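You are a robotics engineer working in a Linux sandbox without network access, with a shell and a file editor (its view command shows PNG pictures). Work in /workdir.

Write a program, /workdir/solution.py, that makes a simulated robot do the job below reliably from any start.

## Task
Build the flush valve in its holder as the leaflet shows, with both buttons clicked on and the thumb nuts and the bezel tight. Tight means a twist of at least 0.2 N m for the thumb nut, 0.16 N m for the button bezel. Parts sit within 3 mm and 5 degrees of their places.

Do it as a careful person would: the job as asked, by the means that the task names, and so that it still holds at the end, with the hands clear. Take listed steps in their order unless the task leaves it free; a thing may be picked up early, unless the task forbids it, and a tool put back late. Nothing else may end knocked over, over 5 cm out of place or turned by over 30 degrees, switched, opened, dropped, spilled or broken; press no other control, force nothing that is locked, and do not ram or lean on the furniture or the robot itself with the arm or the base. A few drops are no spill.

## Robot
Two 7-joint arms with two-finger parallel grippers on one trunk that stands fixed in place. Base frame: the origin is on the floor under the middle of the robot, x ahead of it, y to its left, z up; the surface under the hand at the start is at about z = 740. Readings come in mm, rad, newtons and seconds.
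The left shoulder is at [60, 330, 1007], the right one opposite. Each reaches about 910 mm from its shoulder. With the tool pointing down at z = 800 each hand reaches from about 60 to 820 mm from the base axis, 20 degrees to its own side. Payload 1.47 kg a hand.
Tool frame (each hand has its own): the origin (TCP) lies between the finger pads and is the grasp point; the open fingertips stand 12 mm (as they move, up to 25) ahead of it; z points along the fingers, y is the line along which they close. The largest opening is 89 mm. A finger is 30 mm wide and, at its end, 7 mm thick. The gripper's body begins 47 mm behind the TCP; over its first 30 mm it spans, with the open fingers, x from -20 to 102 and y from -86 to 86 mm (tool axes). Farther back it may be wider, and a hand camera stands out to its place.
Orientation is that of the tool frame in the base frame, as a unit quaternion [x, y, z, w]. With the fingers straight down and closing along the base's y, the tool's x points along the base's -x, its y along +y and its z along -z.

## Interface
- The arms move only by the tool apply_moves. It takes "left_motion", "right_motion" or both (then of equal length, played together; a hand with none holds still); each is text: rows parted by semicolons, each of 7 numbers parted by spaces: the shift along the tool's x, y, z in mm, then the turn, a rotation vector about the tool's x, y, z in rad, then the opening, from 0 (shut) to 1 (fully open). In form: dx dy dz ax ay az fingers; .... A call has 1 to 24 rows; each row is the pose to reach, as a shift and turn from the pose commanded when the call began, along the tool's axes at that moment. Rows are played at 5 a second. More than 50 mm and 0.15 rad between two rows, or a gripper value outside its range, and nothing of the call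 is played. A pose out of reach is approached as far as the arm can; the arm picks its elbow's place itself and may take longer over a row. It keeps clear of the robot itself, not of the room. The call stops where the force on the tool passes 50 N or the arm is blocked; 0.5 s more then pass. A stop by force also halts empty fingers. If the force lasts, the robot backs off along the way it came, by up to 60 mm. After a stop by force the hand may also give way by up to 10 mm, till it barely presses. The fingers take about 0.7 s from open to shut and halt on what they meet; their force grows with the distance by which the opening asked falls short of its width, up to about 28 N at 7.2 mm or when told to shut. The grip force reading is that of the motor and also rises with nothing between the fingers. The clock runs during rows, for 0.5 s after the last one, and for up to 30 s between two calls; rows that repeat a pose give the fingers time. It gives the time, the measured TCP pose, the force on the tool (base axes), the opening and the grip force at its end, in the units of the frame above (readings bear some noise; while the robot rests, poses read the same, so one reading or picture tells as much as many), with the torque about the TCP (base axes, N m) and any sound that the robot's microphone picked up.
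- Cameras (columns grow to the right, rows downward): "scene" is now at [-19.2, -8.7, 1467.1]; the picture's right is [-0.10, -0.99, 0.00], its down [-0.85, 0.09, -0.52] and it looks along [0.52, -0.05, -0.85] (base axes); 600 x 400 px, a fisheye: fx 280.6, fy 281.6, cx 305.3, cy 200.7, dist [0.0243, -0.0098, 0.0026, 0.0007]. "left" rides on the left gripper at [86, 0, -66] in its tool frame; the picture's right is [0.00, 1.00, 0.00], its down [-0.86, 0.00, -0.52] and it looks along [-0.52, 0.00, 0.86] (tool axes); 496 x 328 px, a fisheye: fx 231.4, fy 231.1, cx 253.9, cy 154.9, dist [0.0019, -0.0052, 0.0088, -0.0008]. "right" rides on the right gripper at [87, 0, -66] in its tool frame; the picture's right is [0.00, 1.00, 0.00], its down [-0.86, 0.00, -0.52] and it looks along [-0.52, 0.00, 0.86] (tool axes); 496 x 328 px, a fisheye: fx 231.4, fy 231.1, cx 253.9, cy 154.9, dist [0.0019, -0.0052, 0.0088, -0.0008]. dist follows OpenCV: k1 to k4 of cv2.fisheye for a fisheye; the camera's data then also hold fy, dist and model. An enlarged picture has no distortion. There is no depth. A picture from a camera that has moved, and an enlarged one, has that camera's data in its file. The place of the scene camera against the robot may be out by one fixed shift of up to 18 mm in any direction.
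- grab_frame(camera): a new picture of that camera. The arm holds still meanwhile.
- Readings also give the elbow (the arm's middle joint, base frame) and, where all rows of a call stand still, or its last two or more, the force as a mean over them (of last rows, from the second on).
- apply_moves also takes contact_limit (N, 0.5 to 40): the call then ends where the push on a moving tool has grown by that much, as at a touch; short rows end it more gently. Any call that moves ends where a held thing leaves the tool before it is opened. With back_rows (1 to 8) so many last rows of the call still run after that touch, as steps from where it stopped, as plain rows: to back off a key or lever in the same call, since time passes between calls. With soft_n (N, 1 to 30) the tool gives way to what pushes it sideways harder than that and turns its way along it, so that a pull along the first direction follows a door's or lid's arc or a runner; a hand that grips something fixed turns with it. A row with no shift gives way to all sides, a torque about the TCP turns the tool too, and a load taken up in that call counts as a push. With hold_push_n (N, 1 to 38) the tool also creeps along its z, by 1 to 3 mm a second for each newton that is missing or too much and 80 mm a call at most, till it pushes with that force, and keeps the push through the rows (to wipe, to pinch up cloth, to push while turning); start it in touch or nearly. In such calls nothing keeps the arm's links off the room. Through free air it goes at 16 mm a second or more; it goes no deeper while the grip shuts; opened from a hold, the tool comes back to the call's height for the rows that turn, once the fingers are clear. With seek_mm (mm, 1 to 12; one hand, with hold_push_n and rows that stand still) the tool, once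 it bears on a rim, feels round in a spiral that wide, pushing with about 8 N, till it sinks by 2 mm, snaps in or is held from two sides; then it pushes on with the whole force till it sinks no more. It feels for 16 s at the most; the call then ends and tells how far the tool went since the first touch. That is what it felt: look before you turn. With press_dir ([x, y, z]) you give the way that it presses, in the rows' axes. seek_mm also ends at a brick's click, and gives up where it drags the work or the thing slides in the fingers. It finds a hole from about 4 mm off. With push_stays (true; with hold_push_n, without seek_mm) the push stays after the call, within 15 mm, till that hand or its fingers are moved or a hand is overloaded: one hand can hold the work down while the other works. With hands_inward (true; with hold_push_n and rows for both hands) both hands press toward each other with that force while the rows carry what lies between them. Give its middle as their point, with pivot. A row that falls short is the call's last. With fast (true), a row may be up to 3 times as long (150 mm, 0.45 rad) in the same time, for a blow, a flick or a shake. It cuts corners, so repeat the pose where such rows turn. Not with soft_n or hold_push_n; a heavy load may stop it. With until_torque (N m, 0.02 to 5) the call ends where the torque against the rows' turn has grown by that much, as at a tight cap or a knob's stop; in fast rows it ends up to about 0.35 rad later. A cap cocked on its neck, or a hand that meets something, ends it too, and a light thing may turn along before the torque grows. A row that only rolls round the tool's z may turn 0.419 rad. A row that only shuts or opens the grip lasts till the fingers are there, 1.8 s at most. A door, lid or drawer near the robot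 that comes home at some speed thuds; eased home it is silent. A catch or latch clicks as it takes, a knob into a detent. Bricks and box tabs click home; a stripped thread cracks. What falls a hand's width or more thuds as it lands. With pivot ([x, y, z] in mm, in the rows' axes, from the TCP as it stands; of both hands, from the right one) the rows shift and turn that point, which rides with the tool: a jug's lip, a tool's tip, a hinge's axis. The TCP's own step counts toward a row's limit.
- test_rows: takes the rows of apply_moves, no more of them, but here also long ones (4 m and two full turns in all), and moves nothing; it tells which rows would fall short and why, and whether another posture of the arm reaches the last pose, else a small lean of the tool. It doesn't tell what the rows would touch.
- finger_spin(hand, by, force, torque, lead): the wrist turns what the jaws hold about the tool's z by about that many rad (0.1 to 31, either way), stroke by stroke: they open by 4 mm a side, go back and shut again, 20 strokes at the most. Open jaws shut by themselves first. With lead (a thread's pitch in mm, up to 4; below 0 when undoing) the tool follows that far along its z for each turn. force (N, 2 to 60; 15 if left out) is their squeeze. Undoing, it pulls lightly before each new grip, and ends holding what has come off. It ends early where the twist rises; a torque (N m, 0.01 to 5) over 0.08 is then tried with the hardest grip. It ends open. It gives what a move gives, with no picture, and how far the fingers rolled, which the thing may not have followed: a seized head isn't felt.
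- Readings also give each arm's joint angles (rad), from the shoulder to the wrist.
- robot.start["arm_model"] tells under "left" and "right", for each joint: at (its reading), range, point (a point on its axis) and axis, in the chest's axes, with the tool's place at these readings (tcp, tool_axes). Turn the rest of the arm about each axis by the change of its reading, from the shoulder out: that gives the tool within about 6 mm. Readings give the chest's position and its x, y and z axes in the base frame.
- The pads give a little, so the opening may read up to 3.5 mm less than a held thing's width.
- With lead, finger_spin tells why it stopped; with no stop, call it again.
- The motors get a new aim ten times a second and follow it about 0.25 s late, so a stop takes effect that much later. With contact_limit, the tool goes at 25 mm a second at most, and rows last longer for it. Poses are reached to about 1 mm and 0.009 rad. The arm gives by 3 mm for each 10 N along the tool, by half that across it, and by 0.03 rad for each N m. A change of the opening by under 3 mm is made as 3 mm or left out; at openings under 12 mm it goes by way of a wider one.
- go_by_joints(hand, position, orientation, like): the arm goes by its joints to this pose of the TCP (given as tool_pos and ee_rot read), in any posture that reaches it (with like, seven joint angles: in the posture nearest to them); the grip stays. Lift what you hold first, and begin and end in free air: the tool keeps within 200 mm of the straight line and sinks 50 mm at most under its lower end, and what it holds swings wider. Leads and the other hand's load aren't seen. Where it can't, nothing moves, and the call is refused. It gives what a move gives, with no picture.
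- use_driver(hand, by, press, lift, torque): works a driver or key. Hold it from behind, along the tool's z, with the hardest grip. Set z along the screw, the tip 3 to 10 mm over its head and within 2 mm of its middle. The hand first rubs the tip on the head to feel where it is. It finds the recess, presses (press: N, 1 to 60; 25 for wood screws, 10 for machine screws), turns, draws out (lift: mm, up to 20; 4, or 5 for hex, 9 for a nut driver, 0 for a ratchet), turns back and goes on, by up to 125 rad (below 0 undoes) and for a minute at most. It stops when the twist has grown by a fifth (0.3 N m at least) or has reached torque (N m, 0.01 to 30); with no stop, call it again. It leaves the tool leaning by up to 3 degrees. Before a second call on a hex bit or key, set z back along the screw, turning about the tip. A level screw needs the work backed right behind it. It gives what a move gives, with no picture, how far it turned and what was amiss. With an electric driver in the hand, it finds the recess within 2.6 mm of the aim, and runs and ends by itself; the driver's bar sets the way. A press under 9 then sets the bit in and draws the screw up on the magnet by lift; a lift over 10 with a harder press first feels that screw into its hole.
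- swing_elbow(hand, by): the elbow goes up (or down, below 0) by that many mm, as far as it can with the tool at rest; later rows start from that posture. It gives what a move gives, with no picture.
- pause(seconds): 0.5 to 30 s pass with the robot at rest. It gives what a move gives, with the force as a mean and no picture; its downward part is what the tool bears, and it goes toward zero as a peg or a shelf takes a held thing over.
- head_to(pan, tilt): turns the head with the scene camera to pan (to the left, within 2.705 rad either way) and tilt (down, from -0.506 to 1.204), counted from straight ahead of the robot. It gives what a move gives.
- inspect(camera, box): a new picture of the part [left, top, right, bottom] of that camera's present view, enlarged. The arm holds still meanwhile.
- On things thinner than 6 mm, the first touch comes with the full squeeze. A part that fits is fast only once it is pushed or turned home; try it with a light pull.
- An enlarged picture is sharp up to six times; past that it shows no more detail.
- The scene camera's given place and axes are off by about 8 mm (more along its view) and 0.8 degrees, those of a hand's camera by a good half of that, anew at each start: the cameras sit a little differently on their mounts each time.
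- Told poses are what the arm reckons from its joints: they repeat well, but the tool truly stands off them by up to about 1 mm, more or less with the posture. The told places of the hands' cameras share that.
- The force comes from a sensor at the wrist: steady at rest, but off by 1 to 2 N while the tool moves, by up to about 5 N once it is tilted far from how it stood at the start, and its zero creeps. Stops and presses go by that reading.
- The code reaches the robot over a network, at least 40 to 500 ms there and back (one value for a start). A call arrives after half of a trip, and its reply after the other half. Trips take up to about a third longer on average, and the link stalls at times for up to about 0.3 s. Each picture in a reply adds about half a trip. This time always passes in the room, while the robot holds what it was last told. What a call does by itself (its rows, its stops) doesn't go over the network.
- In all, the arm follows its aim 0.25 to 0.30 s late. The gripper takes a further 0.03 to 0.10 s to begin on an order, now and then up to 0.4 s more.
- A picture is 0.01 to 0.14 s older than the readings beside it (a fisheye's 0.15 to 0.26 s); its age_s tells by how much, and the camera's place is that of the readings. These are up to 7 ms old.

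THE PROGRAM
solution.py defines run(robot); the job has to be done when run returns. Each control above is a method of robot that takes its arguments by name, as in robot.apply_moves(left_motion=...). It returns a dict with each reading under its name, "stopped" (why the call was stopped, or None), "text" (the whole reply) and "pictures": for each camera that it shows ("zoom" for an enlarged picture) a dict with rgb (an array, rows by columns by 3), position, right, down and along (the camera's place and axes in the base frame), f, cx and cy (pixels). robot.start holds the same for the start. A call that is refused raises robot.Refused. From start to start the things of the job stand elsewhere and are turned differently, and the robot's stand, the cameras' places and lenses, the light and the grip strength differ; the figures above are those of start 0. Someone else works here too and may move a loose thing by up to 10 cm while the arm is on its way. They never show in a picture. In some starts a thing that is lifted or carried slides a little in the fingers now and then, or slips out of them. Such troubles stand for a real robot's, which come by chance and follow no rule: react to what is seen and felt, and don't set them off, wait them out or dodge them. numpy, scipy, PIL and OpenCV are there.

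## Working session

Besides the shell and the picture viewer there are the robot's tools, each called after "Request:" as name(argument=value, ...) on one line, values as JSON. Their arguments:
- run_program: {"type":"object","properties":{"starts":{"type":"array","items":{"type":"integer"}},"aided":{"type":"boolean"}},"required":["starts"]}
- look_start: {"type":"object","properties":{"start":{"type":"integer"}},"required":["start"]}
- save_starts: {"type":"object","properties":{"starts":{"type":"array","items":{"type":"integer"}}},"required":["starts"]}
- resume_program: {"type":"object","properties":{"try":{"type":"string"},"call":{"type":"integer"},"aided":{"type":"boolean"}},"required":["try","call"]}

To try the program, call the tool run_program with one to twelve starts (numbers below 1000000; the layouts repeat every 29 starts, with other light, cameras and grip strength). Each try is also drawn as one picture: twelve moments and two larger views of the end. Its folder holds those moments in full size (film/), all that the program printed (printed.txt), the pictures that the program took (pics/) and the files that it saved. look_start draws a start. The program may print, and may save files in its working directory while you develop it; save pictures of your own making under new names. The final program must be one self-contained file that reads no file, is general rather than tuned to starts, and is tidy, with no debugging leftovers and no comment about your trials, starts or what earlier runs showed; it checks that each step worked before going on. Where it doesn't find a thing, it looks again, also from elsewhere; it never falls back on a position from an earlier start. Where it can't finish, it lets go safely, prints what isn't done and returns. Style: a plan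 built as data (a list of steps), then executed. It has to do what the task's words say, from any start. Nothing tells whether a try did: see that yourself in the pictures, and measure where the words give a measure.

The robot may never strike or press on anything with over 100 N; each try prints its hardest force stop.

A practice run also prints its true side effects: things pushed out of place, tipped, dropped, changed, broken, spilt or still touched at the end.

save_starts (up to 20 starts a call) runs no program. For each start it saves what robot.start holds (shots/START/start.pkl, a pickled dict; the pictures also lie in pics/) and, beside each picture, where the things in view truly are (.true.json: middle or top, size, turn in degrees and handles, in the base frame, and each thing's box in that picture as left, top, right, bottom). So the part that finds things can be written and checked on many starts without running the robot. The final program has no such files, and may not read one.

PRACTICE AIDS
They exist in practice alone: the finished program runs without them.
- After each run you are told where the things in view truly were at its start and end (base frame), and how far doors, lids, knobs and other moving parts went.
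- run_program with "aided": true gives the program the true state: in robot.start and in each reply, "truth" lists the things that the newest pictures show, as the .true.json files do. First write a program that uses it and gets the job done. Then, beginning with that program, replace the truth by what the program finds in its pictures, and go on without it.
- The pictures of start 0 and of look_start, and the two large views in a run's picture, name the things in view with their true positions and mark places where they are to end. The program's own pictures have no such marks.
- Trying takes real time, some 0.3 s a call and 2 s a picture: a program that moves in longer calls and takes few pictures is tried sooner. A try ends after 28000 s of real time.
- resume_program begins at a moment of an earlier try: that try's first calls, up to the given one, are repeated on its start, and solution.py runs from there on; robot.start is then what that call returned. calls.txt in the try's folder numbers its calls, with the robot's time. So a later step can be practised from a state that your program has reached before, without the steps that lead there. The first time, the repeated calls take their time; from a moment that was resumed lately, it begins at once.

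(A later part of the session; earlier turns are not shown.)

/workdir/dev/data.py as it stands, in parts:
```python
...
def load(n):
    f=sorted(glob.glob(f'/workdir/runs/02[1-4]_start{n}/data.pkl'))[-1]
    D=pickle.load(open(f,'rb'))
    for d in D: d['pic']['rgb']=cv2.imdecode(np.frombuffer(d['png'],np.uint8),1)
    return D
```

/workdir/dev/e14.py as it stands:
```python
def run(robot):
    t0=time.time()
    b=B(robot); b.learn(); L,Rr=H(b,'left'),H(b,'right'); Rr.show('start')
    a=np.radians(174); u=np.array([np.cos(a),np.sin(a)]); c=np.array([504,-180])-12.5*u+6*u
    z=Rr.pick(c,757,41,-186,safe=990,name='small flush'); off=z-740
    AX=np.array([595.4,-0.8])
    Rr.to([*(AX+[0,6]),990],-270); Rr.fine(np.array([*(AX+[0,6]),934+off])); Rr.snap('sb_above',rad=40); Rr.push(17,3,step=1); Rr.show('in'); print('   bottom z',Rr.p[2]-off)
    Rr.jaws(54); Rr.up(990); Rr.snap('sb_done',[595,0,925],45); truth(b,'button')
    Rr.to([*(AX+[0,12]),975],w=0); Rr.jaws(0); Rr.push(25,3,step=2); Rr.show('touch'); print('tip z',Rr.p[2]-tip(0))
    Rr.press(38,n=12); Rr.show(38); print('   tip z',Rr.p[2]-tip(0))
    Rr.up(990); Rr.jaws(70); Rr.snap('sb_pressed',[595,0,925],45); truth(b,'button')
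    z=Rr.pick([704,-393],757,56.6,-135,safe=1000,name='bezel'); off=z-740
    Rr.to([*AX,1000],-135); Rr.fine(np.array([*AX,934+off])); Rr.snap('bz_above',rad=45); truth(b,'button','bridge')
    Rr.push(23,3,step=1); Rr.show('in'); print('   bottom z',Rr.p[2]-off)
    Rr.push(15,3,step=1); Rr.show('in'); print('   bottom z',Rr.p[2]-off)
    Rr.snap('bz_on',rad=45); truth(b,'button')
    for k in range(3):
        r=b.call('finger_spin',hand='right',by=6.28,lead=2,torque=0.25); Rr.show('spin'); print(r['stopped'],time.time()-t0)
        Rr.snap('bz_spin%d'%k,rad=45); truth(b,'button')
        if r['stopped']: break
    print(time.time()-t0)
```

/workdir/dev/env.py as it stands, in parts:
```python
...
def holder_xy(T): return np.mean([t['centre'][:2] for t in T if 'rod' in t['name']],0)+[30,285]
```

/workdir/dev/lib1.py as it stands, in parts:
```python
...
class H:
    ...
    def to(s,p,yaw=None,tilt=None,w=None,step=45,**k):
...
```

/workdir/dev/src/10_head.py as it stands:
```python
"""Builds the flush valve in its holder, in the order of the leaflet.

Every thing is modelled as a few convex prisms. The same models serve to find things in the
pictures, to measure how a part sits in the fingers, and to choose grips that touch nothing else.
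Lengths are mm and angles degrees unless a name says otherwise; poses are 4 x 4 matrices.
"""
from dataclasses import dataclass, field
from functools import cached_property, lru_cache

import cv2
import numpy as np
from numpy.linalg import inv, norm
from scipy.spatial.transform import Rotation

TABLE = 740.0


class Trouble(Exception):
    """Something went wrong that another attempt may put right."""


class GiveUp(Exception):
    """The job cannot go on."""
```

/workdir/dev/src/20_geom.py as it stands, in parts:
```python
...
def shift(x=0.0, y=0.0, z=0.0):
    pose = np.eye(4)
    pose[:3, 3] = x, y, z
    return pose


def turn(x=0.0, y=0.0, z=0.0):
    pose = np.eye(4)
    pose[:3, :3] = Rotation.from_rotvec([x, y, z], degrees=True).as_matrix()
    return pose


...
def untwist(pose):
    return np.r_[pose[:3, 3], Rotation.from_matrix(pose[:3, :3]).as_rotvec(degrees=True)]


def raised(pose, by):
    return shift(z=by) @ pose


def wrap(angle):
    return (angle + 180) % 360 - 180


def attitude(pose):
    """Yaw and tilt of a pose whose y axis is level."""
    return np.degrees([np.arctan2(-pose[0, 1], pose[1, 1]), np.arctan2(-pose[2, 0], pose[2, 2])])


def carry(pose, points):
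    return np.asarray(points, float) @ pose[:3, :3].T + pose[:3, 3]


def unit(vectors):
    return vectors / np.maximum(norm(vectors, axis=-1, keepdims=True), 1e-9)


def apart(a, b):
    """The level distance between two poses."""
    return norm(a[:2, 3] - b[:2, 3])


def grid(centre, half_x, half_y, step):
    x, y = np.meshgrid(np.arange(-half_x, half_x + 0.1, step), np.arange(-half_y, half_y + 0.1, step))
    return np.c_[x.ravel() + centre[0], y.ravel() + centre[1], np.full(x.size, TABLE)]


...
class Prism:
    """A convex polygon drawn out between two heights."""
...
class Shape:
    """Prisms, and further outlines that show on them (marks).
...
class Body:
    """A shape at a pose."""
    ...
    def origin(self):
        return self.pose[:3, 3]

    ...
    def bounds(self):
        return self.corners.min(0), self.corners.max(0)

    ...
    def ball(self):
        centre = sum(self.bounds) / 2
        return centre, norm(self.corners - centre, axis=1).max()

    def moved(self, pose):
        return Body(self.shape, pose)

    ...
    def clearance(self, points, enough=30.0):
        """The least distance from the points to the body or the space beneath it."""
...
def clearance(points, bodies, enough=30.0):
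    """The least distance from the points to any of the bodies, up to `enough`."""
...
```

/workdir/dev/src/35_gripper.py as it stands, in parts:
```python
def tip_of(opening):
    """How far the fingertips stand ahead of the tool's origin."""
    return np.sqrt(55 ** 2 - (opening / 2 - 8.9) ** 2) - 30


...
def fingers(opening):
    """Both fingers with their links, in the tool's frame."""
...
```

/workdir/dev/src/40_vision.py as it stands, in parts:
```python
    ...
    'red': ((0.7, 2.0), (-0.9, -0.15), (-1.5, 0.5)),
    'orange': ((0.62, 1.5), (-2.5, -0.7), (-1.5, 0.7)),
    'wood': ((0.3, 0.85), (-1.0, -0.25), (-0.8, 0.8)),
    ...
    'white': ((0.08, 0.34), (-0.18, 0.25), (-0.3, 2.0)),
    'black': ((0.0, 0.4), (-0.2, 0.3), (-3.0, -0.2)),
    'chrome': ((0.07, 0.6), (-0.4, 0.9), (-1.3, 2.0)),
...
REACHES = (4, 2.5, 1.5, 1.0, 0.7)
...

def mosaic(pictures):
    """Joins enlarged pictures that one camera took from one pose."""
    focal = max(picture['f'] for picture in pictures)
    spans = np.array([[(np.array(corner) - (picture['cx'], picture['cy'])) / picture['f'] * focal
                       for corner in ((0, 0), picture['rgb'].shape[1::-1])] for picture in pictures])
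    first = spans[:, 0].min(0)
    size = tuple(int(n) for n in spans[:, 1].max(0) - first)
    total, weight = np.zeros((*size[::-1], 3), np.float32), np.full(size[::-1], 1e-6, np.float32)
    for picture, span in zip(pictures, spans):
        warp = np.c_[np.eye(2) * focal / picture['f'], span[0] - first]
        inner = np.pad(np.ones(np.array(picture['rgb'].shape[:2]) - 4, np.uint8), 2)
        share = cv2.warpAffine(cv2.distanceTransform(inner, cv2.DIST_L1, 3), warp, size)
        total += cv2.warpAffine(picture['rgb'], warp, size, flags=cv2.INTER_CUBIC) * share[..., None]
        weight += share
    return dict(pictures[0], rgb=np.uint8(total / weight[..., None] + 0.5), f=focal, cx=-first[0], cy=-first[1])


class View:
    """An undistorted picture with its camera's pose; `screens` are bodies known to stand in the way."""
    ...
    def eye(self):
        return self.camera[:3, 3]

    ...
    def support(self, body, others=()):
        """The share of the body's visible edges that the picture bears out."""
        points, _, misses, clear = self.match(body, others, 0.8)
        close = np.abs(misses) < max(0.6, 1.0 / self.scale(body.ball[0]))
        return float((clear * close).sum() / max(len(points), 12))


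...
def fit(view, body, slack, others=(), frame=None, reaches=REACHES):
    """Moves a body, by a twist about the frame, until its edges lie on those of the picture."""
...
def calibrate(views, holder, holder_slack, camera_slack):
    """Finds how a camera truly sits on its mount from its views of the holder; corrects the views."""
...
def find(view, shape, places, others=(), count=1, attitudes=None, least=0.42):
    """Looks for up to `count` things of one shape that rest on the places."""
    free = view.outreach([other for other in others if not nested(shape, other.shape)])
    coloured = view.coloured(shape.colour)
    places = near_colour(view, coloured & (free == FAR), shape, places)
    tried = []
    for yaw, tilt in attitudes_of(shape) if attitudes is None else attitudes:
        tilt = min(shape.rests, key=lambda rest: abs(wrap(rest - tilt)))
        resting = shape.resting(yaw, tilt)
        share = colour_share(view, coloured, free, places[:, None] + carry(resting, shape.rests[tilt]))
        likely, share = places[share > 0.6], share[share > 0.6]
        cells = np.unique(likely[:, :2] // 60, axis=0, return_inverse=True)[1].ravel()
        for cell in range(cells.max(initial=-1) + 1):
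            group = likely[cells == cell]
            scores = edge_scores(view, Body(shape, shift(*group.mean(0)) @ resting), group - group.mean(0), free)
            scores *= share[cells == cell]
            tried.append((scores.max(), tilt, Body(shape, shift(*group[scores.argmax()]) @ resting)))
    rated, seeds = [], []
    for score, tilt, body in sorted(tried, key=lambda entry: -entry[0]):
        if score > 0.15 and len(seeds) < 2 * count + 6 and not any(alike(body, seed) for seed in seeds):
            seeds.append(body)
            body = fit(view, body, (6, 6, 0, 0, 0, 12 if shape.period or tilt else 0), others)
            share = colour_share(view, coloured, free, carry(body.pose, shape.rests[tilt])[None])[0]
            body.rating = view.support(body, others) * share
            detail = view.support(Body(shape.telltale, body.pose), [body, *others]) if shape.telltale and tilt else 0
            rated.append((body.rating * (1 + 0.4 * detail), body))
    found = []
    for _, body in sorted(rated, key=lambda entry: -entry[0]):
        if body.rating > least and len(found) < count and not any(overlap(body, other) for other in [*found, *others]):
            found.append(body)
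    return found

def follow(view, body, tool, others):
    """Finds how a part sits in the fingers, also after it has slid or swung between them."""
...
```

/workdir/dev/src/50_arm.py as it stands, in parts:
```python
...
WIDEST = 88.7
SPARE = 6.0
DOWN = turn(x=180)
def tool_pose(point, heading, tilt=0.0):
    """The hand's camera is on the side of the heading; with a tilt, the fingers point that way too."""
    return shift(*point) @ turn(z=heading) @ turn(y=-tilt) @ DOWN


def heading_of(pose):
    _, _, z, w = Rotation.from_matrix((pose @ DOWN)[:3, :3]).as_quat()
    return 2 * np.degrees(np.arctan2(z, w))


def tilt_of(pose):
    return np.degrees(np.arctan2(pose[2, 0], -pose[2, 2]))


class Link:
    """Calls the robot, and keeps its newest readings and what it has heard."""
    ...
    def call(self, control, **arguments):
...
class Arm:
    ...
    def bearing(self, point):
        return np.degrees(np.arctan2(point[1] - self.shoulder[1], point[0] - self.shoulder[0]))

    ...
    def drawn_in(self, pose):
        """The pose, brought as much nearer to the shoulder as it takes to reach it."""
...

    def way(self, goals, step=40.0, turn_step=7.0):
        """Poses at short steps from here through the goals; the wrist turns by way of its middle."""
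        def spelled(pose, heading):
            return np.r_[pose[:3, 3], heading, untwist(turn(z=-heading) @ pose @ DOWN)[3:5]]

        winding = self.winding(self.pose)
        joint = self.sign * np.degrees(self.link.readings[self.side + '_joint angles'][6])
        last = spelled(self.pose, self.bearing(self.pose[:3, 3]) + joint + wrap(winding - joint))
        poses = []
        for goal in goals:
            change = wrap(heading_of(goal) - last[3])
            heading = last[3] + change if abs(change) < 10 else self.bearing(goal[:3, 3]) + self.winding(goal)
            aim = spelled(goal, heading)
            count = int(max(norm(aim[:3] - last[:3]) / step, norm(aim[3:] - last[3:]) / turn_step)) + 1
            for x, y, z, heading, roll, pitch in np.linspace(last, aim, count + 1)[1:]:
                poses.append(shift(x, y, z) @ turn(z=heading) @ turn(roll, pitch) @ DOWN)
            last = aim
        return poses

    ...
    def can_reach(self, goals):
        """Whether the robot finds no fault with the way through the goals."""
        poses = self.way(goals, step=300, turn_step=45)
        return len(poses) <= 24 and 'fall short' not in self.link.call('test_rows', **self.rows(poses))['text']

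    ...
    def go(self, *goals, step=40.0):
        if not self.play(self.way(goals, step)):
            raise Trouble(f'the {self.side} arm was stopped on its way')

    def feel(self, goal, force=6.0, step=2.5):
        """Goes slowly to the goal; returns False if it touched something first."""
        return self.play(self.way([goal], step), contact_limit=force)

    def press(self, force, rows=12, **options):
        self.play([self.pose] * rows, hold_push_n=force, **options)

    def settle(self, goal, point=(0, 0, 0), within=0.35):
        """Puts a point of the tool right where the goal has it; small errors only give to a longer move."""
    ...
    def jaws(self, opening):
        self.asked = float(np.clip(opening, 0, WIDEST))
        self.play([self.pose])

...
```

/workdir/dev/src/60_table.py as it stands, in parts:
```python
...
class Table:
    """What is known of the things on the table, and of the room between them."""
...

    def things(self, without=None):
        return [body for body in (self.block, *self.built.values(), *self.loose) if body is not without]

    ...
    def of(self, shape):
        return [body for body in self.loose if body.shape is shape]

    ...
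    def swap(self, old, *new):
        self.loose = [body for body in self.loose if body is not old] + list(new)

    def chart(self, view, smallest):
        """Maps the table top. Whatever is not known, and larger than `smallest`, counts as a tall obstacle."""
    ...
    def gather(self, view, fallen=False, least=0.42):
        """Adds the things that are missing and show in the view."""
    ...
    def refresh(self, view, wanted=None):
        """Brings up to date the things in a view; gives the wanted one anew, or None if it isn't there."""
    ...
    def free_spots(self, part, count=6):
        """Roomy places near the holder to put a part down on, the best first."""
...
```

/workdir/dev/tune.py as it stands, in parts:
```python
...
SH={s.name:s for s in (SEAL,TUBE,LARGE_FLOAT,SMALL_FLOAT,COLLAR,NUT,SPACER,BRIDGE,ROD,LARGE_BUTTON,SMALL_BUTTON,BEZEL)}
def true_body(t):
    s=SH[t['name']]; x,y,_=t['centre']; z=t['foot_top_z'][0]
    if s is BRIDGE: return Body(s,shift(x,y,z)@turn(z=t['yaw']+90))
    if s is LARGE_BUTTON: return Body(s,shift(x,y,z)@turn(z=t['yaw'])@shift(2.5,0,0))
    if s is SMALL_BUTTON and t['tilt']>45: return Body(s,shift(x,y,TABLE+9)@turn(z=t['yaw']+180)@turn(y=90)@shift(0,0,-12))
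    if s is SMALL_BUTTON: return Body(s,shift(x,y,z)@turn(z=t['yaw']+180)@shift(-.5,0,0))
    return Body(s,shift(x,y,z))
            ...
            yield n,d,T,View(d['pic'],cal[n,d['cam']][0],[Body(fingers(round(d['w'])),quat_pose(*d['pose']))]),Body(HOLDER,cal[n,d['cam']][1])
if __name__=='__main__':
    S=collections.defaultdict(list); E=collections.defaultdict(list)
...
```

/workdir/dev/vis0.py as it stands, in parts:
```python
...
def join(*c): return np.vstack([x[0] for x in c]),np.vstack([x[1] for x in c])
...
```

View /tmp/t.png

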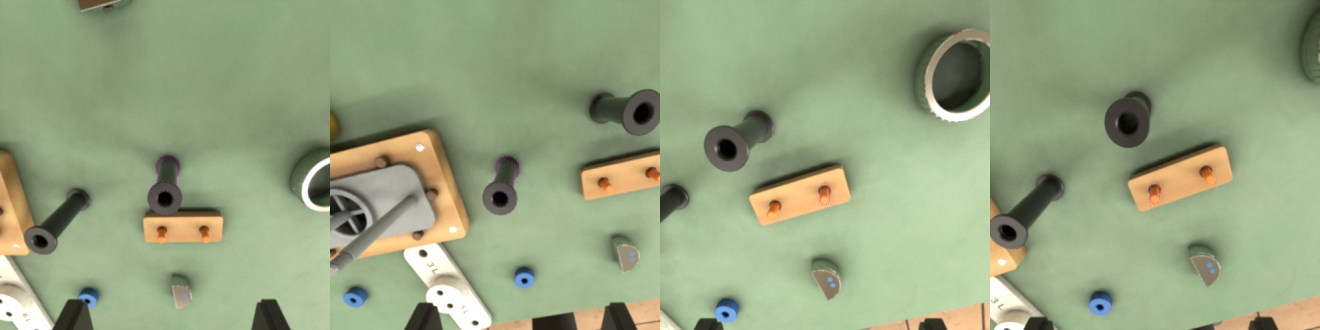

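```bash
cd /workdir; python - <<'E'
p='/workdir/dev/src/40_vision.py'; s=open(p).read()
s=s.replace("'black': ((0.0, 0.4), (-0.2, 0.3), (-3.0, -0.2))","'black': ((-0.12, 0.4), (-0.2, 0.3), (-3.0, -0.3))")
s=s.replace("'orange': ((0.62, 1.5), (-2.5, -0.7), (-1.5, 0.7))","'orange': ((0.45, 1.5), (-2.5, -0.5), (-1.5, 0.7))")
s=s.replace("""        likely, share = places[share > 0.6], share[share > 0.6]
""","""        enough = share > np.clip(share.max(initial=0) - 0.2, 0.3, 0.6)
        likely, share = places[enough], share[enough]
""")
s=s.replace("body.rating = view.support(body, others) * share","body.rating = view.support(body, others) * min(1.0, 0.3 + share)")
open(p,'w').write(s)
E
cat > dev/src/70_planner.py <<'E'


# ---------------------------------------------------------------- choosing grips and ways

TILTS = (0, 15, 30, 45, 60)
GAP = 7.0  # between each open finger and the part


@dataclass
class Grip:
    arm: Arm
    tool: np.ndarray
    opening: float
    cost: float


@dataclass
class Move:
    """A grip on a part, the tool's pose at which it is let go, and the part's pose then."""
    grip: Grip
    release: np.ndarray
    goal: np.ndarray
    opening: float
    cost: float
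    final: bool


class Planner:
    """Chooses, for the table as it is now, where the hands take a part and where they put it."""

    def __init__(self, arms, table, part):
        self.arms, self.table, self.part = arms, table, part
        self.obstacles = table.obstacles(part)
        self.known = {}

    def awkwardness(self, arm, tool, width):
        """A cost for gripping or letting go at a pose, and how wide to open there; None if it won't do."""
        key = (arm.side, *np.rint(tool[:3].ravel() * ((100, 100, 100, 5) * 3)).astype(int))
        if key not in self.known:
            self.known[key] = None
            tilt, winding = tilt_of(tool), abs(arm.winding(tool))
            spare = min(arm.spare(tool), arm.spare(raised(tool, 50)))
            if -35 < tilt < 65 and winding < (140 if abs(tilt) < 20 else 100) and SPARE < spare < 330:
                for opening, price in ((width + 2 * GAP, 0.0), (width + 7, 1.5)):
                    skin = np.vstack([arm.skin(tool, opening), carry(tool, fingers(round(width)).skin)])
                    room = clearance(skin, self.obstacles, 14)
                    if room > 1.8 and skin[:, 2].min() > TABLE + 1:
                        cost = (abs(tilt) / 15 + (winding / 100) ** 2 + max(0, 25 - spare) / 10
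                                + (14 - room) ** 2 / 40 + price)
                        self.known[key] = cost, opening
                        break
        return self.known[key]

    def grips(self, part, low, tilts=TILTS):
        hold, (yaw, resting) = part.shape.hold, attitude(part.pose)
        stands = abs(resting) < 45
        inset = (part.shape.height - low) / 2
        middle = carry(part.pose, [hold.x, hold.y, low + inset])
        floor = TABLE + hold.floor * stands + 2
        for heading in (yaw, yaw + 180) if hold.across_y or not stands else range(0, 360, 15):
            for tilt in tilts:
                tool = tool_pose(middle, heading, tilt) @ shift(tilt / 15, 0, inset - tip_of(hold.width))
                tool = raised(tool, max(0, floor - carry(tool, [-15, 0, tip_of(hold.width)])[2]))
                if part.clearance(carry(tool, WRIST.skin[WRIST.skin[:, 2] > -90])) < 3:
                    continue
                for arm in self.arms:
                    rated = self.awkwardness(arm, tool, hold.width)
                    if rated:
                        yield Grip(arm, tool, rated[1], rated[0])

    def moves(self, part, grips, goal, final, upright=False):
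        """The ways to bring a part to a pose with one of the grips, the handiest first."""
        stands = abs(attitude(goal)[1]) < 45
        yaws = range(0, 360, 15) if stands and not part.shape.period else (0,)
        goals, moves = [goal @ turn(z=yaw) for yaw in yaws], []
        for grip in grips:
            relative = inv(part.pose) @ grip.tool
            if not upright or abs(tilt_of(goal @ relative)) < 5:
                for pose in goals:
                    rated = self.awkwardness(grip.arm, pose @ relative, part.shape.hold.width)
                    if rated:
                        swing = abs(grip.arm.winding(pose @ relative) - grip.arm.winding(grip.tool)) / 200
                        moves.append(Move(grip, pose @ relative, pose, rated[1], grip.cost + rated[0] + swing, final))
        return sorted(moves, key=lambda move: move.cost)

    @cached_property
    def spots(self):
        return self.table.free_spots(self.part)

    def stops(self, tilt, yaw):
        """Poses in which the part could be put down."""
        shape = self.part.shape
        for by in (0, 30, -30, 60, -60, 90, -90, 120, -120, 150, -150, 180) if shape.period or tilt else (0,):
            for spot in self.spots:
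                stop = Body(shape, shift(*spot) @ shape.resting(yaw + by, tilt))
                if clearance(carry(stop.pose, shape.skin), self.obstacles) > 20:
                    yield stop

    def routes(self, part, step, stops):
        """The first moves of ways to fit the part that put it down so many times in between."""
        tilt = attitude(part.pose)[1]
        if stops == 0:
            if abs(tilt) < 45:
                grips = self.grips(part, step.low or part.shape.hold.low, TILTS[:1 if step.square else 4])
                goal = raised(self.table.frame @ step.place, step.drop)
                yield from self.moves(part, grips, goal, True, step.square)
            return
        grips = list(self.grips(part, part.shape.hold.low))
        resting = 0 if stops == 1 else min(part.shape.rests, key=lambda rest: abs(wrap(rest - tilt)))
        for stop in self.stops(resting, step.yaw if stops == 1 else 0) if grips else ():
            moves = self.moves(part, grips, raised(stop.pose, 1.0), False)
            if moves and next(self.routes(stop, step, stops - 1), None):
                yield from moves[:2]

    def options(self, step):
        """Moves towards fitting the part; a stop on the table is preferred to a very awkward direct move."""
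        direct = list(self.routes(self.part, step, 0))
        yield from [move for move in direct if move.cost < 9][:40:4]
        yield from islice(self.routes(self.part, step, 1), 10)
        yield from [move for move in direct if move.cost >= 9][:20:4]
        yield from islice(self.routes(self.part, step, 2), 10)


def flight(arm, start, end, obstacles, opening, load=None):
    """Waypoints up, across and down, at the least height that keeps well clear of everything."""
    best, most = None, -np.inf
    lowest = max(start[2, 3], end[2, 3])
    for pull in (0, 120):
        for height in (lowest, *np.arange(lowest + 15, 1080, 15)):
            first, last = (arm.drawn_in(raised(pose, height - pose[2, 3])) for pose in (start, end))
            corners = [first, last]
            if pull:
                corners[1:1] = [shift(*pull * unit(arm.shoulder[:2] - pose[:2, 3])) @ pose for pose in corners]
            room = 22.0
            for pose in arm.way(corners[1:], 25, 12, start=first):
                points = arm.skin(pose, opening)
                if load:
                    points = np.vstack([points, carry(pose @ load.pose, load.shape.skin)])
                room = clearance(points, obstacles, room)
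                if room < most:
                    break
            if room > most + 1:
                best, most = corners, room
            if most > 21:
                return best
    if most < 3:
        raise Trouble(f'the {arm.side} arm has no clear way')
    return best


def outlooks(arm, point, height, obstacles, winding=0):
    """Poses at a height from which the hand's camera sees a point, the handiest first."""
    options = []
    for turned, tilt, back in product(range(-120, 121, 30), TILTS[:4], range(0, 201, 50)):
        place = np.r_[point[:2] + back * unit(arm.shoulder[:2] - point[:2]), height]
        pose = tool_pose(place, arm.bearing(place) + turned, tilt)
        seen = unit(carry(inv(pose @ arm.mount), point))
        if SPARE < arm.spare(pose) < 330 and abs(seen[0]) < 0.4 and -0.33 < seen[1] < 0.2:
            options.append((abs(turned - winding) / 30 + tilt / 25 + back / 100, pose))
    for _, pose in sorted(options, key=lambda option: option[0]):
        if clearance(arm.skin(pose, WIDEST), obstacles) > 22:
            yield pose
E
python - <<'E'
p='/workdir/dev/src/10_head.py'; s=open(p).read()
s=s.replace("from functools import cached_property, lru_cache\n","from functools import cached_property, lru_cache\nfrom itertools import islice, product\n")
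open(p,'w').write(s)
p='/workdir/dev/src/50_arm.py'; s=open(p).read()
s=s.replace("def way(self, goals, step=40.0, turn_step=7.0):","def way(self, goals, step=40.0, turn_step=7.0, start=None):")
s=s.replace("""        winding = self.winding(self.pose)
        joint = self.sign * np.degrees(self.link.readings[self.side + '_joint angles'][6])
        last = spelled(self.pose, self.bearing(self.pose[:3, 3]) + joint + wrap(winding - joint))
""","""        start = self.pose if start is None else start
        joint = self.sign * np.degrees(self.link.readings[self.side + '_joint angles'][6])
        joint *= abs(wrap(heading_of(start) - heading_of(self.pose))) < 1
        last = spelled(start, self.bearing(start[:3, 3]) + joint + wrap(self.winding(start) - joint))
""")
open(p,'w').write(s)
p='/workdir/dev/src/60_table.py'; s=open(p).read()
s=s.replace("""    def things(self, without=None):""","""    def mounted(self, shape):
        return next((step, body) for step, body in self.built.items() if body.shape is shape)

    @property
    def frame(self):
        return self.mounted(BASE)[1].pose

    def things(self, without=None):""")
open(p,'w').write(s)
E
cat > dev/src/80_job.py <<'E'


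# ---------------------------------------------------------------- doing

class Job:
    """The robot at its table: looking, taking hold and putting down."""

    def __init__(self, robot, needed):
        self.link = Link(robot)
        self.arms = [Arm(self.link, side) for side in ('left', 'right')]
        self.table = Table(needed)
        self.head_error = np.eye(4)

    def travel(self, arm, goal, opening=None):
        """Takes an arm to a pose by a clear way, once the other arm has made room."""
        for other in self.arms:
            if other is not arm and goal is not arm.home:
                self.park(other)
        widest = arm.opening if opening is None else max(opening, arm.opening)
        obstacles = self.table.obstacles() if self.table.block else []
        corners = flight(arm, arm.pose, goal, obstacles, widest, arm.load)
        if norm(corners[0][:3, 3] - arm.pose[:3, 3]) > 3:
            arm.go(corners[0])
        arm.asked = arm.asked if opening is None else opening
        arm.go(*corners[1:], corners[-1], goal)

    def park(self, arm):
        if norm(arm.pose[:3, 3] - arm.home[:3, 3]) > 20:
            self.travel(arm, arm.home)

    def overview(self):
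        """A sharp picture of the whole table from the head."""
        for arm in self.arms:
            self.park(arm)
        self.link.call('head_to', pan=0.0, tilt=0.92)
        self.link.call('pause', seconds=0.5)
        tiles = [self.link.call('inspect', camera='scene', box=[u, v, u + 144, v + 116])['pictures']['zoom']
                 for u in (100, 233, 366) for v in (90, 195)]
        return View(mosaic(tiles), self.head_error)

    def look_at(self, point, radius, height=985.0, arms=None, winding=0):
        """A picture of a place from the handiest hand."""
        for arm in arms or sorted(self.arms, key=lambda arm: norm(arm.shoulder - point)):
            for pose in islice(outlooks(arm, point, height, self.table.obstacles(), winding), 6):
                if arm.can_reach([pose]):
                    self.travel(arm, pose, WIDEST)
                    return arm.view(point, radius)
        raise Trouble('no hand can look at the place')

    def set_holder(self, pose):
        self.table.block = Body(BLOCK, pose)
        self.table.built[FOOTING] = Body(BASE, pose)

    def find_holder(self, overview):
        """Finds the holder, and with it how the hands' cameras sit on their mounts."""
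        found = find(overview, HOLDER, grid((580, 0), 330, 400, 5), least=0.2)
        if not found:
            raise Trouble('the holder is not to be seen')
        holder = found[0]
        self.set_holder(holder.pose)
        self.table.chart(overview, 95)
        for arm in sorted(self.arms, key=lambda arm: -norm(arm.shoulder - holder.origin)):
            views = [self.look_at(holder.origin + [0, 0, 50], 145, arms=[arm], winding=winding)
                     for winding in (-90, 0, 90)]
            for _ in range(2):
                error, holder = calibrate(views, holder, (30, 30, 0.5, 0.05, 0.05, 3), (5, 5, 6, 0.6, 0.6, 0.6))
                holder = holder.moved(max(
                    (holder.pose, holder.pose @ turn(z=180)),
                    key=lambda pose: sum(view.support(Body(SEAT, pose)) for view in views)))
            arm.camera_error = error
            self.set_holder(shift(*holder.origin[:2], TABLE) @ turn(z=attitude(holder.pose)[0]))
        self.head_error = calibrate([overview], holder, np.zeros(6), (12, 12, 15, 0.9, 0.9, 0.9))[0]

    def survey(self, overview, fallen=False):
        self.table.chart(overview, 95)
        self.table.gather(overview)
        self.table.gather(overview, fallen)
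        self.table.chart(overview, 50)

    def search(self, shape, near=None):
        """Looks for a missing part: about its last place, then from the head, then all over the table."""
        table = self.table
        places = [rack.origin for rack in table.of(RACK) if shape is ROD] + ([] if near is None else [near])
        tour = [table.block.origin + [x, y, 0] for x, y in
                ((130, 0), (130, 250), (130, -250), (-110, -250), (-110, 0), (-110, 250), (0, 450), (0, -450))]
        for place in (*places, None, *tour):
            if place is None:
                self.survey(self.overview(), fallen=True)
            else:
                try:
                    view = self.look_at(np.r_[place[:2], TABLE], 220, 1000.0)
                except Trouble:
                    continue
                table.refresh(view)
                table.gather(view, fallen=True, least=0.5)
            if table.of(shape):
                return
        raise GiveUp(f'the {shape.name} is nowhere to be seen')

    def choose(self, part, step):
        """The handiest move that the robot itself finds no fault with."""
        for move in Planner(self.arms, self.table, part).options(step):
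            arm, (pick, release) = move.grip.arm, (move.grip.tool, move.release)
            over_pick, over_release = (arm.drawn_in(raised(pose, 120)) for pose in (pick, release))
            if arm.can_reach([over_pick, pick, over_pick, over_release, release]):
                return move
        raise Trouble(f'no hand has a way to take the {part.shape.name}')

    def approach(self, step):
        """Brings a hand over a part and sees the part from there; gives the part and the move chosen for it."""
        table, last_place = self.table, None
        for _ in range(5):
            if not table.of(step.shape):
                self.search(step.shape, last_place)
            goal = table.frame @ step.place
            part = min(table.of(step.shape), key=lambda body: apart(body.pose, goal) - 100 * body.rating)
            last_place = part.middle
            try:
                grip = self.choose(part, step).grip
                self.travel(grip.arm, grip.arm.drawn_in(raised(grip.tool, 120)), WIDEST)
                view = grip.arm.view(part.middle, 150)
            except Trouble:
                view = self.look_at(part.middle, 150)
            seen = table.refresh(view, part)
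            if seen and norm(seen.middle - part.middle) < 25:
                return seen, self.choose(seen, step)
        raise Trouble(f'the {step.shape.name} is not found where it seemed to be')

    def take(self, part, move):
        """Closes in on a part, looking again on the way, grips it and lifts it."""
        table, grip, arm, width = self.table, move.grip, move.grip.arm, part.shape.hold.width
        relative = inv(part.pose) @ grip.tool
        above = part.bounds[1][2] + 12 - carry(grip.tool, [-15, 0, tip_of(grip.opening)])[2]
        self.travel(arm, arm.drawn_in(raised(grip.tool, above + 35)), grip.opening)
        arm.go(raised(grip.tool, above))
        for height in (above, 0):
            if height == 0 and not arm.feel(part.pose @ relative, step=4):
                raise Trouble(f'the fingers touched something beside the {part.shape.name}')
            seen = table.spot(arm.view(part.middle, 1.2 * part.ball[1] + 15), part, 5, least=0.35)
            if seen is None or norm(untwist(inv(part.pose) @ seen.pose)[3:]) > 12:
                raise Trouble(f'the {part.shape.name} has moved')
            table.swap(part, seen)
            part = seen
            arm.settle(raised(part.pose @ relative, height), within=0.8)
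        arm.jaws(width - 8)
        if not -4 < arm.opening - width < 2.5:
            arm.jaws(grip.opening)
            raise Trouble(f'the fingers did not close on the {part.shape.name} as they should')
        table.swap(part)
        arm.load = part.moved(inv(arm.pose) @ part.pose)
        arm.go(raised(arm.pose, 8), step=4)
        arm.go(raised(arm.pose, 40), step=20)

    def weigh_up(self, arm, view):
        """Measures how the part sits in the fingers."""
        held = follow(view, arm.held, arm.pose, ())
        if held.rating < 0.3:
            raise Trouble(f'the {held.shape.name} does not sit in the fingers as it should')
        arm.load = held.moved(inv(arm.pose) @ held.pose)
        return held

    @staticmethod
    def tool_for(arm, goal):
        """The tool's pose that puts the held part at a pose; a round part keeps its present turn."""
        if not arm.load.shape.period and abs(attitude(goal)[1]) < 45:
            goal = goal @ turn(z=wrap(heading_of(arm.held.pose @ DOWN) - heading_of(goal @ DOWN)))
        return goal @ inv(arm.load.pose)

    def let_go(self, arm, opening):
        part, arm.load = arm.held, None
        arm.jaws(opening)
        return part

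    def put_down(self, arm, goal, opening):
        """Puts the held part down on the table."""
        self.travel(arm, arm.drawn_in(raised(goal @ inv(arm.load.pose), 50)))
        self.weigh_up(arm, arm.view(arm.held.middle, 1.2 * arm.held.ball[1] + 20))
        tool = self.tool_for(arm, goal)
        arm.go(raised(tool, 8))
        arm.feel(raised(tool, -1.0), force=4, step=1.5)
        part = self.let_go(arm, opening)
        self.table.loose.append(part.moved(shift(*part.middle[:2], TABLE) @ part.shape.resting(*attitude(goal))))
        arm.go(raised(arm.pose, 50), step=20)

    def recover(self):
        """After trouble: the hands rise, and a part still held goes back on the table."""
        for arm in self.arms:
            if norm(arm.pose[:3, 3] - arm.home[:3, 3]) > 20:
                if arm.load is None and arm.opening > arm.asked + 2:
                    arm.jaws(arm.opening + 2 * GAP)
                lowest = (arm.held.corners if arm.load else arm.skin(arm.pose, arm.opening))[:, 2].min()
                arm.go(arm.drawn_in(raised(arm.pose, np.clip(TABLE + 200 - lowest, 5, 130))), step=15)
            if arm.load:
                self.set_aside(arm)

    def set_aside(self, arm):
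        held = arm.held
        planner = Planner([arm], self.table, held)
        tilt = min(held.shape.rests, key=lambda rest: abs(wrap(rest - attitude(held.pose)[1])))
        for stop in planner.stops(tilt, attitude(held.pose)[0]):
            for move in planner.moves(held, [Grip(arm, arm.pose, 0, 0)], raised(stop.pose, 1.0), False)[:1]:
                if arm.can_reach([move.release]):
                    return self.put_down(arm, move.goal, move.opening)
        raise GiveUp(f'there is no room to put the {held.shape.name} down')

    def sight(self, view, shape, point, screens=()):
        """Measures a part of the valve anew, most closely about a point; gives the valve's frame as it implies it."""
        step, body = self.table.mounted(shape)
        others = [*self.table.things(body), *screens]
        slack = (1.2, 1.2, 0.5, 0.3, 0.3, 0.8 if shape.period or shape is BASE else 0)
        seen = fit(view, body, slack, others, shift(*point), REACHES[1:])
        if view.support(seen, others) > 0.3:
            self.table.built[step] = body = seen
        return body.pose @ inv(step.place)

    def check_seat(self, arm, step, seat):
        """Looks whether a part sits where it should; gives how far it stands too high, or None if it isn't there."""
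        body = self.table.built[step]
        expected = body.moved(raised(body.pose, TABLE + seat - body.origin[2]))
        view = arm.view(expected.middle, expected.ball[1] + 40)
        others, best = self.table.things(body), None
        for height in (0, 4, 8, 12, 17, 22):
            start = expected.moved(raised(expected.pose, height))
            seen = fit(view, start, (0.8, 0.8, 2, 0.5, 0.5, 3 if step.shape.period else 0), others,
                       reaches=REACHES[1:])
            seen.rating = view.support(seen, others) - 0.08 * (height > 0)
            best = seen if best is None or seen.rating > best.rating else best
        if best.rating < 0.35:
            return None
        self.table.built[step] = best
        return best.origin[2] - expected.origin[2]
E
cat > dev/src/90_plan.py <<'E'


# ---------------------------------------------------------------- the steps

@dataclass(frozen=True)
class Survey:
    name: str

    def do(self, job):
        overview = job.overview()
        job.find_holder(overview)
        job.survey(overview)


@dataclass(frozen=True)
class Fit:
    """Puts a part on its host. Heights are those of the part's underside above the table."""
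    name: str
    shape: Shape
    host: Shape = None
    y: float = 0.0
    entry: float = 0.0    # where it first meets what is already built
    seat: float = 0.0     # where it comes to rest
    drop: float = 1.0     # how far above its seat it is let go
    yaw: float = 0.0
    low: float = None     # how far down the fingers reach, if less far than usual
    square: bool = False  # whether the hand has to be upright
    push: float = 0.0     # the force that a push fit takes

    @property
    def place(self):
        return shift(0, self.y, self.seat) @ turn(z=self.yaw)

    def do(self, job):
        for _ in range(4):
            part, move = job.approach(self)
            job.take(part, move)
            if move.final:
                return self.insert(job, move)
            job.put_down(move.grip.arm, move.goal, move.opening)
        raise Trouble(f'the {self.shape.name} cannot be brought within reach')

    def line_up(self, job, arm, height):
        """Measures the held part against its host, and brings it right over it."""
        mouth = carry(job.table.frame, [0, self.y, self.entry])
        held = arm.held
        view = arm.view((held.middle + mouth) / 2, max(held.ball[1] + 25, 0.9 * norm(held.middle - mouth), 75))
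        held = job.weigh_up(arm, view)
        frame = job.sight(view, self.host, mouth, [held])
        goal = shift(*carry(frame, [0, self.y, self.entry])[:2], TABLE + height) @ turn(z=attitude(frame)[0] + self.yaw)
        tool = job.tool_for(arm, goal)
        swing = untwist(inv(arm.pose) @ tool)[3:]
        if norm(swing) > 0.8:
            arm.go(raised(tool, 2))
        else:
            arm.go(shift(*goal[:3, 3] - arm.held.origin + [0, 0, 2]) @ arm.pose)
        arm.settle(tool, arm.load.origin)
        return goal

    def lower(self, arm, goal, height, **options):
        return arm.feel(shift(*np.r_[goal[:2, 3], TABLE + height] - arm.held.origin) @ arm.pose, **options)

    def insert(self, job, move):
        arm, over = move.grip.arm, self.entry + 35 - self.seat - self.drop
        job.travel(arm, arm.drawn_in(raised(move.release, over)))
        self.line_up(job, arm, self.entry + 5)
        for attempt in range(4):
            goal = self.line_up(job, arm, self.entry + 3)
            if self.slide_on(arm, goal, search=attempt > 0):
                break
            arm.go(raised(arm.pose, TABLE + self.entry + 10 - arm.held.origin[2]), step=8)
        else:
            raise Trouble(f'the {self.shape.name} does not go on')
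        part = job.let_go(arm, move.opening)
        job.table.needed[self.shape] -= 1
        job.table.built[self] = part.moved(shift(*part.origin[:2], TABLE + self.seat) @ turn(z=attitude(goal)[0]))
        tips = carry(arm.pose, [-15, 0, tip_of(arm.opening)])[2]
        arm.go(raised(arm.pose, max(part.bounds[1][2], TABLE + self.entry) + 15 - tips), step=15)
        excess = job.check_seat(arm, self, self.seat)
        if excess is None or excess > 3:
            print(f'the {self.shape.name} is not seated', excess)

    def slide_on(self, arm, goal, search):
        """Lowers the part from just over its host to where it is let go; False if it doesn't get there."""
        end = self.seat + self.drop
        through = self.lower(arm, goal, end)
        if not through and search and arm.held.origin[2] > TABLE + self.entry - 4 and not self.push:
            arm.press(8, rows=3, seek_mm=4, press_dir=(arm.pose[:3, :3].T @ [0, 0, -1]).tolist())
            through = self.lower(arm, arm.held.pose, end)
        if not through and self.push and arm.held.origin[2] < TABLE + self.entry - 1:
            for _ in range(4):
                before = arm.pose[2, 3]
                arm.press(self.push, soft_n=2)
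                if before - arm.pose[2, 3] < 0.7:
                    break
        return through or arm.held.origin[2] < TABLE + end + 2.5


@dataclass(frozen=True)
class Finish:
    """Work on a part that is already on, with an upright hand."""
    name: str
    fit: Fit
    seat: float

    def hover(self, job, tips, opening, turns):
        """Brings the handiest hand over the part; gives the arm and its working pose."""
        part = job.table.built[self.fit]
        point = np.r_[part.origin[:2], TABLE + tips]
        options = [(arm, tool_pose(point, heading)) for arm in job.arms for heading in turns]
        options = [(abs(arm.winding(tool)) / 30 - min(arm.spare(tool), 40) / 4 + apart(arm.pose, tool) / 200, arm, tool)
                   for arm, tool in options if arm.spare(tool) > 2 and abs(arm.winding(tool)) < 140]
        for _, arm, tool in sorted(options, key=lambda option: option[0])[:6]:
            over = raised(tool, part.bounds[1][2] + 15 + tip_of(opening) - tool[2, 3])
            if arm.can_reach([over, tool]):
                job.travel(arm, over, opening)
                if job.check_seat(arm, self.fit, self.fit.seat) is None:
                    raise Trouble(f'the {part.shape.name} is not where it was put')
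                return arm, shift(*job.table.built[self.fit].origin[:2] - point[:2]) @ tool
        raise Trouble(f'no hand reaches the {part.shape.name} upright')

    def leave(self, job, arm):
        part = job.table.built[self.fit]
        arm.go(raised(arm.pose, part.bounds[1][2] + 15 + tip_of(arm.opening) - arm.pose[2, 3]), step=15)


@dataclass(frozen=True)
class Click(Finish):
    """Presses a button home with the shut fingertips."""

    def do(self, job):
        top = self.seat + self.fit.shape.height
        chord = attitude(job.table.frame)[0]
        arm, tool = self.hover(job, top + tip_of(0), 40.0, (chord, chord + 180))
        job.link.sounds.clear()
        arm.jaws(0)
        arm.settle(raised(tool, 12), within=0.6)
        arm.feel(raised(tool, -3), force=3)
        for _ in range(3):
            arm.press(38)
            if job.link.sounds:
                break
        clicked = bool(job.link.sounds)
        self.leave(job, arm)
        if not clicked:
            raise Trouble(f'the {self.fit.shape.name} has not clicked')


@dataclass(frozen=True)
class Tighten(Finish):
    lead: float
    torque: float

    def do(self, job):
        hold = self.fit.shape.hold
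        opening = hold.width + 8
        arm, tool = self.hover(job, self.seat + max(hold.low, 4) + tip_of(hold.width), opening, range(0, 360, 30))
        arm.settle(raised(tool, arm.pose[2, 3] - tool[2, 3] - 8))
        if not arm.feel(tool):
            raise Trouble(f'the fingers touched something beside the {self.fit.shape.name}')
        firm = 0
        for _ in range(9):
            arm.settle(shift(*tool[:3, 3] - arm.pose[:3, 3]) @ arm.pose, within=0.5)
            reply = job.link.call('finger_spin', hand=arm.side, by=12.6, lead=self.lead, torque=self.torque)
            arm.asked = arm.opening
            firm = firm + 1 if 'torque asked' in (reply['stopped'] or '') else 0
            if firm == 2:
                break
        self.leave(job, arm)
        excess = job.check_seat(arm, self.fit, self.seat)
        if firm < 2 or excess is None or excess > 3:
            raise Trouble(f'the {self.fit.shape.name} is not tight on its seat')


FOOTING = Fit('the base, which is in the holder', BASE)


def make_plan():
    """The leaflet's steps. The holder's +y end is the one that the valve's axis is nearer to."""
    nuts = [Fit('put a thumb nut on its column', NUT, BASE, COLUMN_Y * end, 160.5, 152.5) for end in ENDS]
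    large = Fit('put the large button on its rod', LARGE_BUTTON, BRIDGE, VALVE_Y - ROD_Y, 186, 168, yaw=-90,
                square=True)
    small = Fit('put the small button on its rod', SMALL_BUTTON, BRIDGE, VALVE_Y + ROD_Y, 191, 168, drop=8.5, yaw=90,
                low=17, square=True)
    bezel = Fit('put the bezel over the buttons', BEZEL, BRIDGE, VALVE_Y, 191, 161)
    return [
        Survey('find the holder and the parts'),
        Fit('push the seal onto its seat', SEAL, BASE, VALVE_Y, 88, 42, drop=0.0, square=True, push=36),
        Fit('put the overflow tube on the seal', TUBE, BASE, VALVE_Y, 88, 46),
        Fit('put the large float on the tube', LARGE_FLOAT, TUBE, VALVE_Y, 144, 52, drop=12, low=15),
        Fit('put the first collar on the tube', COLLAR, TUBE, VALVE_Y, 144, 78),
        Fit('put the small float on the tube', SMALL_FLOAT, TUBE, VALVE_Y, 144, 93),
        Fit('put the second collar on the tube', COLLAR, TUBE, VALVE_Y, 144, 115),
        *(Fit('put a spacer on its column', SPACER, BASE, COLUMN_Y * end, 160.5, 36) for end in ENDS),
        Fit('put the bridge on the columns', BRIDGE, BASE, 0, 160.5, 136),
        *(step for nut in nuts for step in (nut, Tighten('tighten the thumb nut', nut, 145, 1.25, 0.3))),
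        *(Fit('put a push rod into the bridge', ROD, BRIDGE, VALVE_Y + ROD_Y * end, 167, 148) for end in ENDS),
        large, Click('click the large button on', large, 167),
        small, Click('click the small button on', small, 167),
        bezel, Tighten('tighten the bezel', bezel, 155, 2.0, 0.25),
    ]


def carry_out(job, step):
    for _ in range(6):
        try:
            return step.do(job)
        except Trouble as trouble:
            print(f'{step.name}: {trouble}')
            job.recover()
    raise GiveUp('it went wrong too often')


def run(robot):
    plan = make_plan()
    job = Job(robot, Counter([RACK] + [step.shape for step in plan if isinstance(step, Fit)]))
    try:
        while plan:
            carry_out(job, plan[0])
            print('done:', plan.pop(0).name)
    except (GiveUp, Trouble) as reason:
        print(f'stopped: {reason}')
        print('not done:', '; '.join(step.name for step in plan))
    for arm in job.arms:
        job.park(arm)
E
sed -i 's/^from dataclasses import dataclass, field/from collections import Counter\nfrom dataclasses import dataclass, field/' dev/src/10_head.py
cat > /tmp/t8.py <<'E'
# offline planner check on the true layouts
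exec(open('/workdir/dev/tune.py').read().split("if __name__")[0])
from layouts import things
class FakeLink:
    def __init__(s,n): s.readings=pickle.load(open(f'/workdir/shots/{n}/start.pkl','rb'))
for n in map(int,sys.argv[1:]) if sys.argv[1:] else range(20):
    T=things(n); C=holder_xy(T); L=FakeLink(n); arms=[Arm(L,'left'),Arm(L,'right')]
    plan=make_plan(); tb=Table(Counter([RACK]+[s.shape for s in plan if isinstance(s,Fit)]))
    H=shift(*C,TABLE); tb.block=Body(BLOCK,H); tb.built[FOOTING]=Body(BASE,H)
    tb.loose=[true_body(t) for t in T if t['name'] in SH]+[Body(RACK,shift(*(C-[30,285]),TABLE))]
    c=tb.cells; tb.open=((c[:,0]>C[0]-225)&(c[:,0]<C[0]+400)&(abs(c[:,1]-C[1])<750)).reshape(151,-1)
    tb.clutter=[Body(Shape('c',[Prism(box(C[0]+255,C[0]+600,C[1]-20,C[1]+400),0,270)]),shift(z=TABLE))]
    out=[]; t0=time.time()
    for st in plan:
        if not isinstance(st,Fit): continue
        if not tb.of(st.shape): out.append('?'); continue
        part=min(tb.of(st.shape),key=lambda b:apart(b.pose,H@st.place)); s=''
        for k in range(4):
            m=next(Planner(arms,tb,part).options(st),None)
            if m is None: s+='NONE '+st.shape.name; break
            s+='%s%d'%(m.grip.arm.side[0].upper(),round(tilt_of(m.grip.tool)))+('(%.0f)'%m.cost if m.cost>5 else '')
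            if m.final: break
            s+='>'; new=part.moved(raised(m.goal,-1)); tb.swap(part,new); part=new
        out.append(s); tb.swap(part); tb.built[st]=Body(st.shape,H@st.place@shift(z=-7.5*(st.shape is NUT)))
    print(n,C,' '.join(out),'%.0fs'%(time.time()-t0),flush=True)
E
(python /tmp/t8.py 0 1 2 3 4 5 6 7 8 9 > /tmp/o1 2>&1 &) ; python /tmp/t8.py 10 11 12 13 14 15 16 17 18 19 > /tmp/o2 2>&1; sleep 5; cat /tmp/o1 /tmp/o2
```

```text
0 [595.  -5.] L0 L0 L0 R0 R15 L0 L0 R0 R15 R0 R0 R0 R0 R0 NONE small flush button R0 10s
1 [595.  95.] L0 L15 L0 L0 L0 L0 L0 R0 L0 L0 R0 L0 R15(7) R0>L0 NONE small flush button L0 8s
2 [595.  -5.] L0 L15 L0 L15(6) L0 L0 R0 R0 R0 R0 R0 R0 R0 R0 NONE small flush button R15 8s
3 [545. 145.] L15>R0 L0 L0 R0 L0 L0 L0 R15 R0 R15 R0 L0 L0 L15(11)>L0 NONE small flush button L15 9s
4 [595.  45.] L0 L0 L0 L0 R0 R15(5) R15 R0 R0 L0(5) R0 R0 R0 NONE large flush button NONE small flush button R0 9s
5 [595.  95.] L0 L0 R45(7) L0 L0 L0 L0 R0 L0 L0 R30 L0 R15(7) L0 NONE small flush button L15 7s
6 [595.  -5.] L0 L0 L0 L0 L0 L0 R15 L0 L0 R0 R0 R0 R0 R0 NONE small flush button R0 5s
numpy/_core/fromnumeric.py:3860: RuntimeWarning: Mean of empty slice.
  return _methods._mean(a, axis=axis, dtype=dtype,
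numpy/_core/_methods.py:144: RuntimeWarning: invalid value encountered in scalar divide
  ret = ret.dtype.type(ret / rcount)
/workdir/dev/src/60_table.py:61: RuntimeWarning: invalid value encountered in cast
  cell = np.rint((places[:, :2] - self.cells[0, :2]) / self.CELL).astype(int)
/workdir/dev/src/70_planner.py:38: RuntimeWarning: invalid value encountered in cast
  key = (arm.side, *np.rint(tool[:3].ravel() * ((100, 100, 100, 5) * 3)).astype(int))
numpy/linalg/_linalg.py:2431: RuntimeWarning: invalid value encountered in det
  r = _umath_linalg.det(a, signature=signature)
Traceback (most recent call last):
  File "/tmp/t8.py", line 19, in <module>
    m=next(Planner(arms,tb,part).options(st),None)
  File "/workdir/dev/src/70_planner.py", line 117, in options
    direct = list(self.routes(self.part, step, 0))
  File "/workdir/dev/src/70_planner.py", line 106, in routes
    yield from self.moves(part, grips, goal, True, step.square)
               ~~~~~~~~~~^^^^^^^^^^^^^^^^^^^^^^^^^^^^^^^^^^^^^^
  File "/workdir/dev/src/70_planner.py", line 80, in moves
    rated = self.awkwardness(grip.arm, pose @ relative, part.shape.hold.width)
  File "/workdir/dev/src/70_planner.py", line 41, in awkwardness
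    tilt, winding = tilt_of(tool), abs(arm.winding(tool))
                                       ~~~~~~~~~~~^^^^^^
  File "/workdir/dev/src/50_arm.py", line 72, in winding
    return wrap(heading_of(pose) - self.bearing(pose[:3, 3]))
                ~~~~~~~~~~^^^^^^
  File "/workdir/dev/src/50_arm.py", line 16, in heading_of
    _, _, z, w = Rotation.from_matrix((pose @ DOWN)[:3, :3]).as_quat()
                 ~~~~~~~~~~~~~~~~~~~~^^^^^^^^^^^^^^^^^^^^^^^
  File "scipy/spatial/transform/_rotation.pyx", line 1159, in scipy.spatial.transform._rotation.Rotation.from_matrix
numpy.linalg.LinAlgError: SVD did not converge
10 [595. -55.] L0 R0 L0 R15(7) L0 L0 R0 R0 R0 R0 R0 R0 R0 R0 NONE small flush button R0 8s
11 [595.  45.] L0 L0 R0 L0 L0 R0 L0 R15 L0 L30(7) R0 R0 R0 NONE large flush button NONE small flush button R15 9s
12 [595.  -5.] L0 R30 L0 R0 L0 L0 R0 R0 L0 R0 R0 R0 R0 R30>R0 NONE small flush button R0 9s
13 [595. -55.] L0 L0 L0 R15(5) R0 L0 R0 R15 L0 R0 R0 R0 R0 R45(8)>L0 NONE small flush button R0 9s
14 [545.  45.] R0 L0 L0 L0 L0 L0 R0 R0 L0 R60(11)>R0 L0 R0 R0 R0 NONE small flush button R0 12s
15 [545.  21.] L0 R15 L0 L0 L0 R0 R0 R0 R0 L0 R0 R0 ? R0 NONE small flush button R0 8s
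16 [595.  95.] L0 L0 L0 L0(5) L0 L0 R15 R0 L0 L0 R15 L0 R15(7) R0>L0 NONE small flush button R30(6) 9s
17 [595.  -5.] L0 L15 L0 L0 L15 R30(8)>L0 R0 R0 L0 R0 R0 R0 R0 R0 NONE small flush button R0 10s
18 [445. 145.] R30>R0 L0 L0 R0 L0 L0 R0 R0 R0 R0 L15 L0 R0 L0 NONE small flush button L15 9s
19 [595. -55.] R15>L0 R0 L0 L0 L0 L0 R0 R0 R0 L0 ? R0 R0 R0 NONE small flush button R0 6s
```

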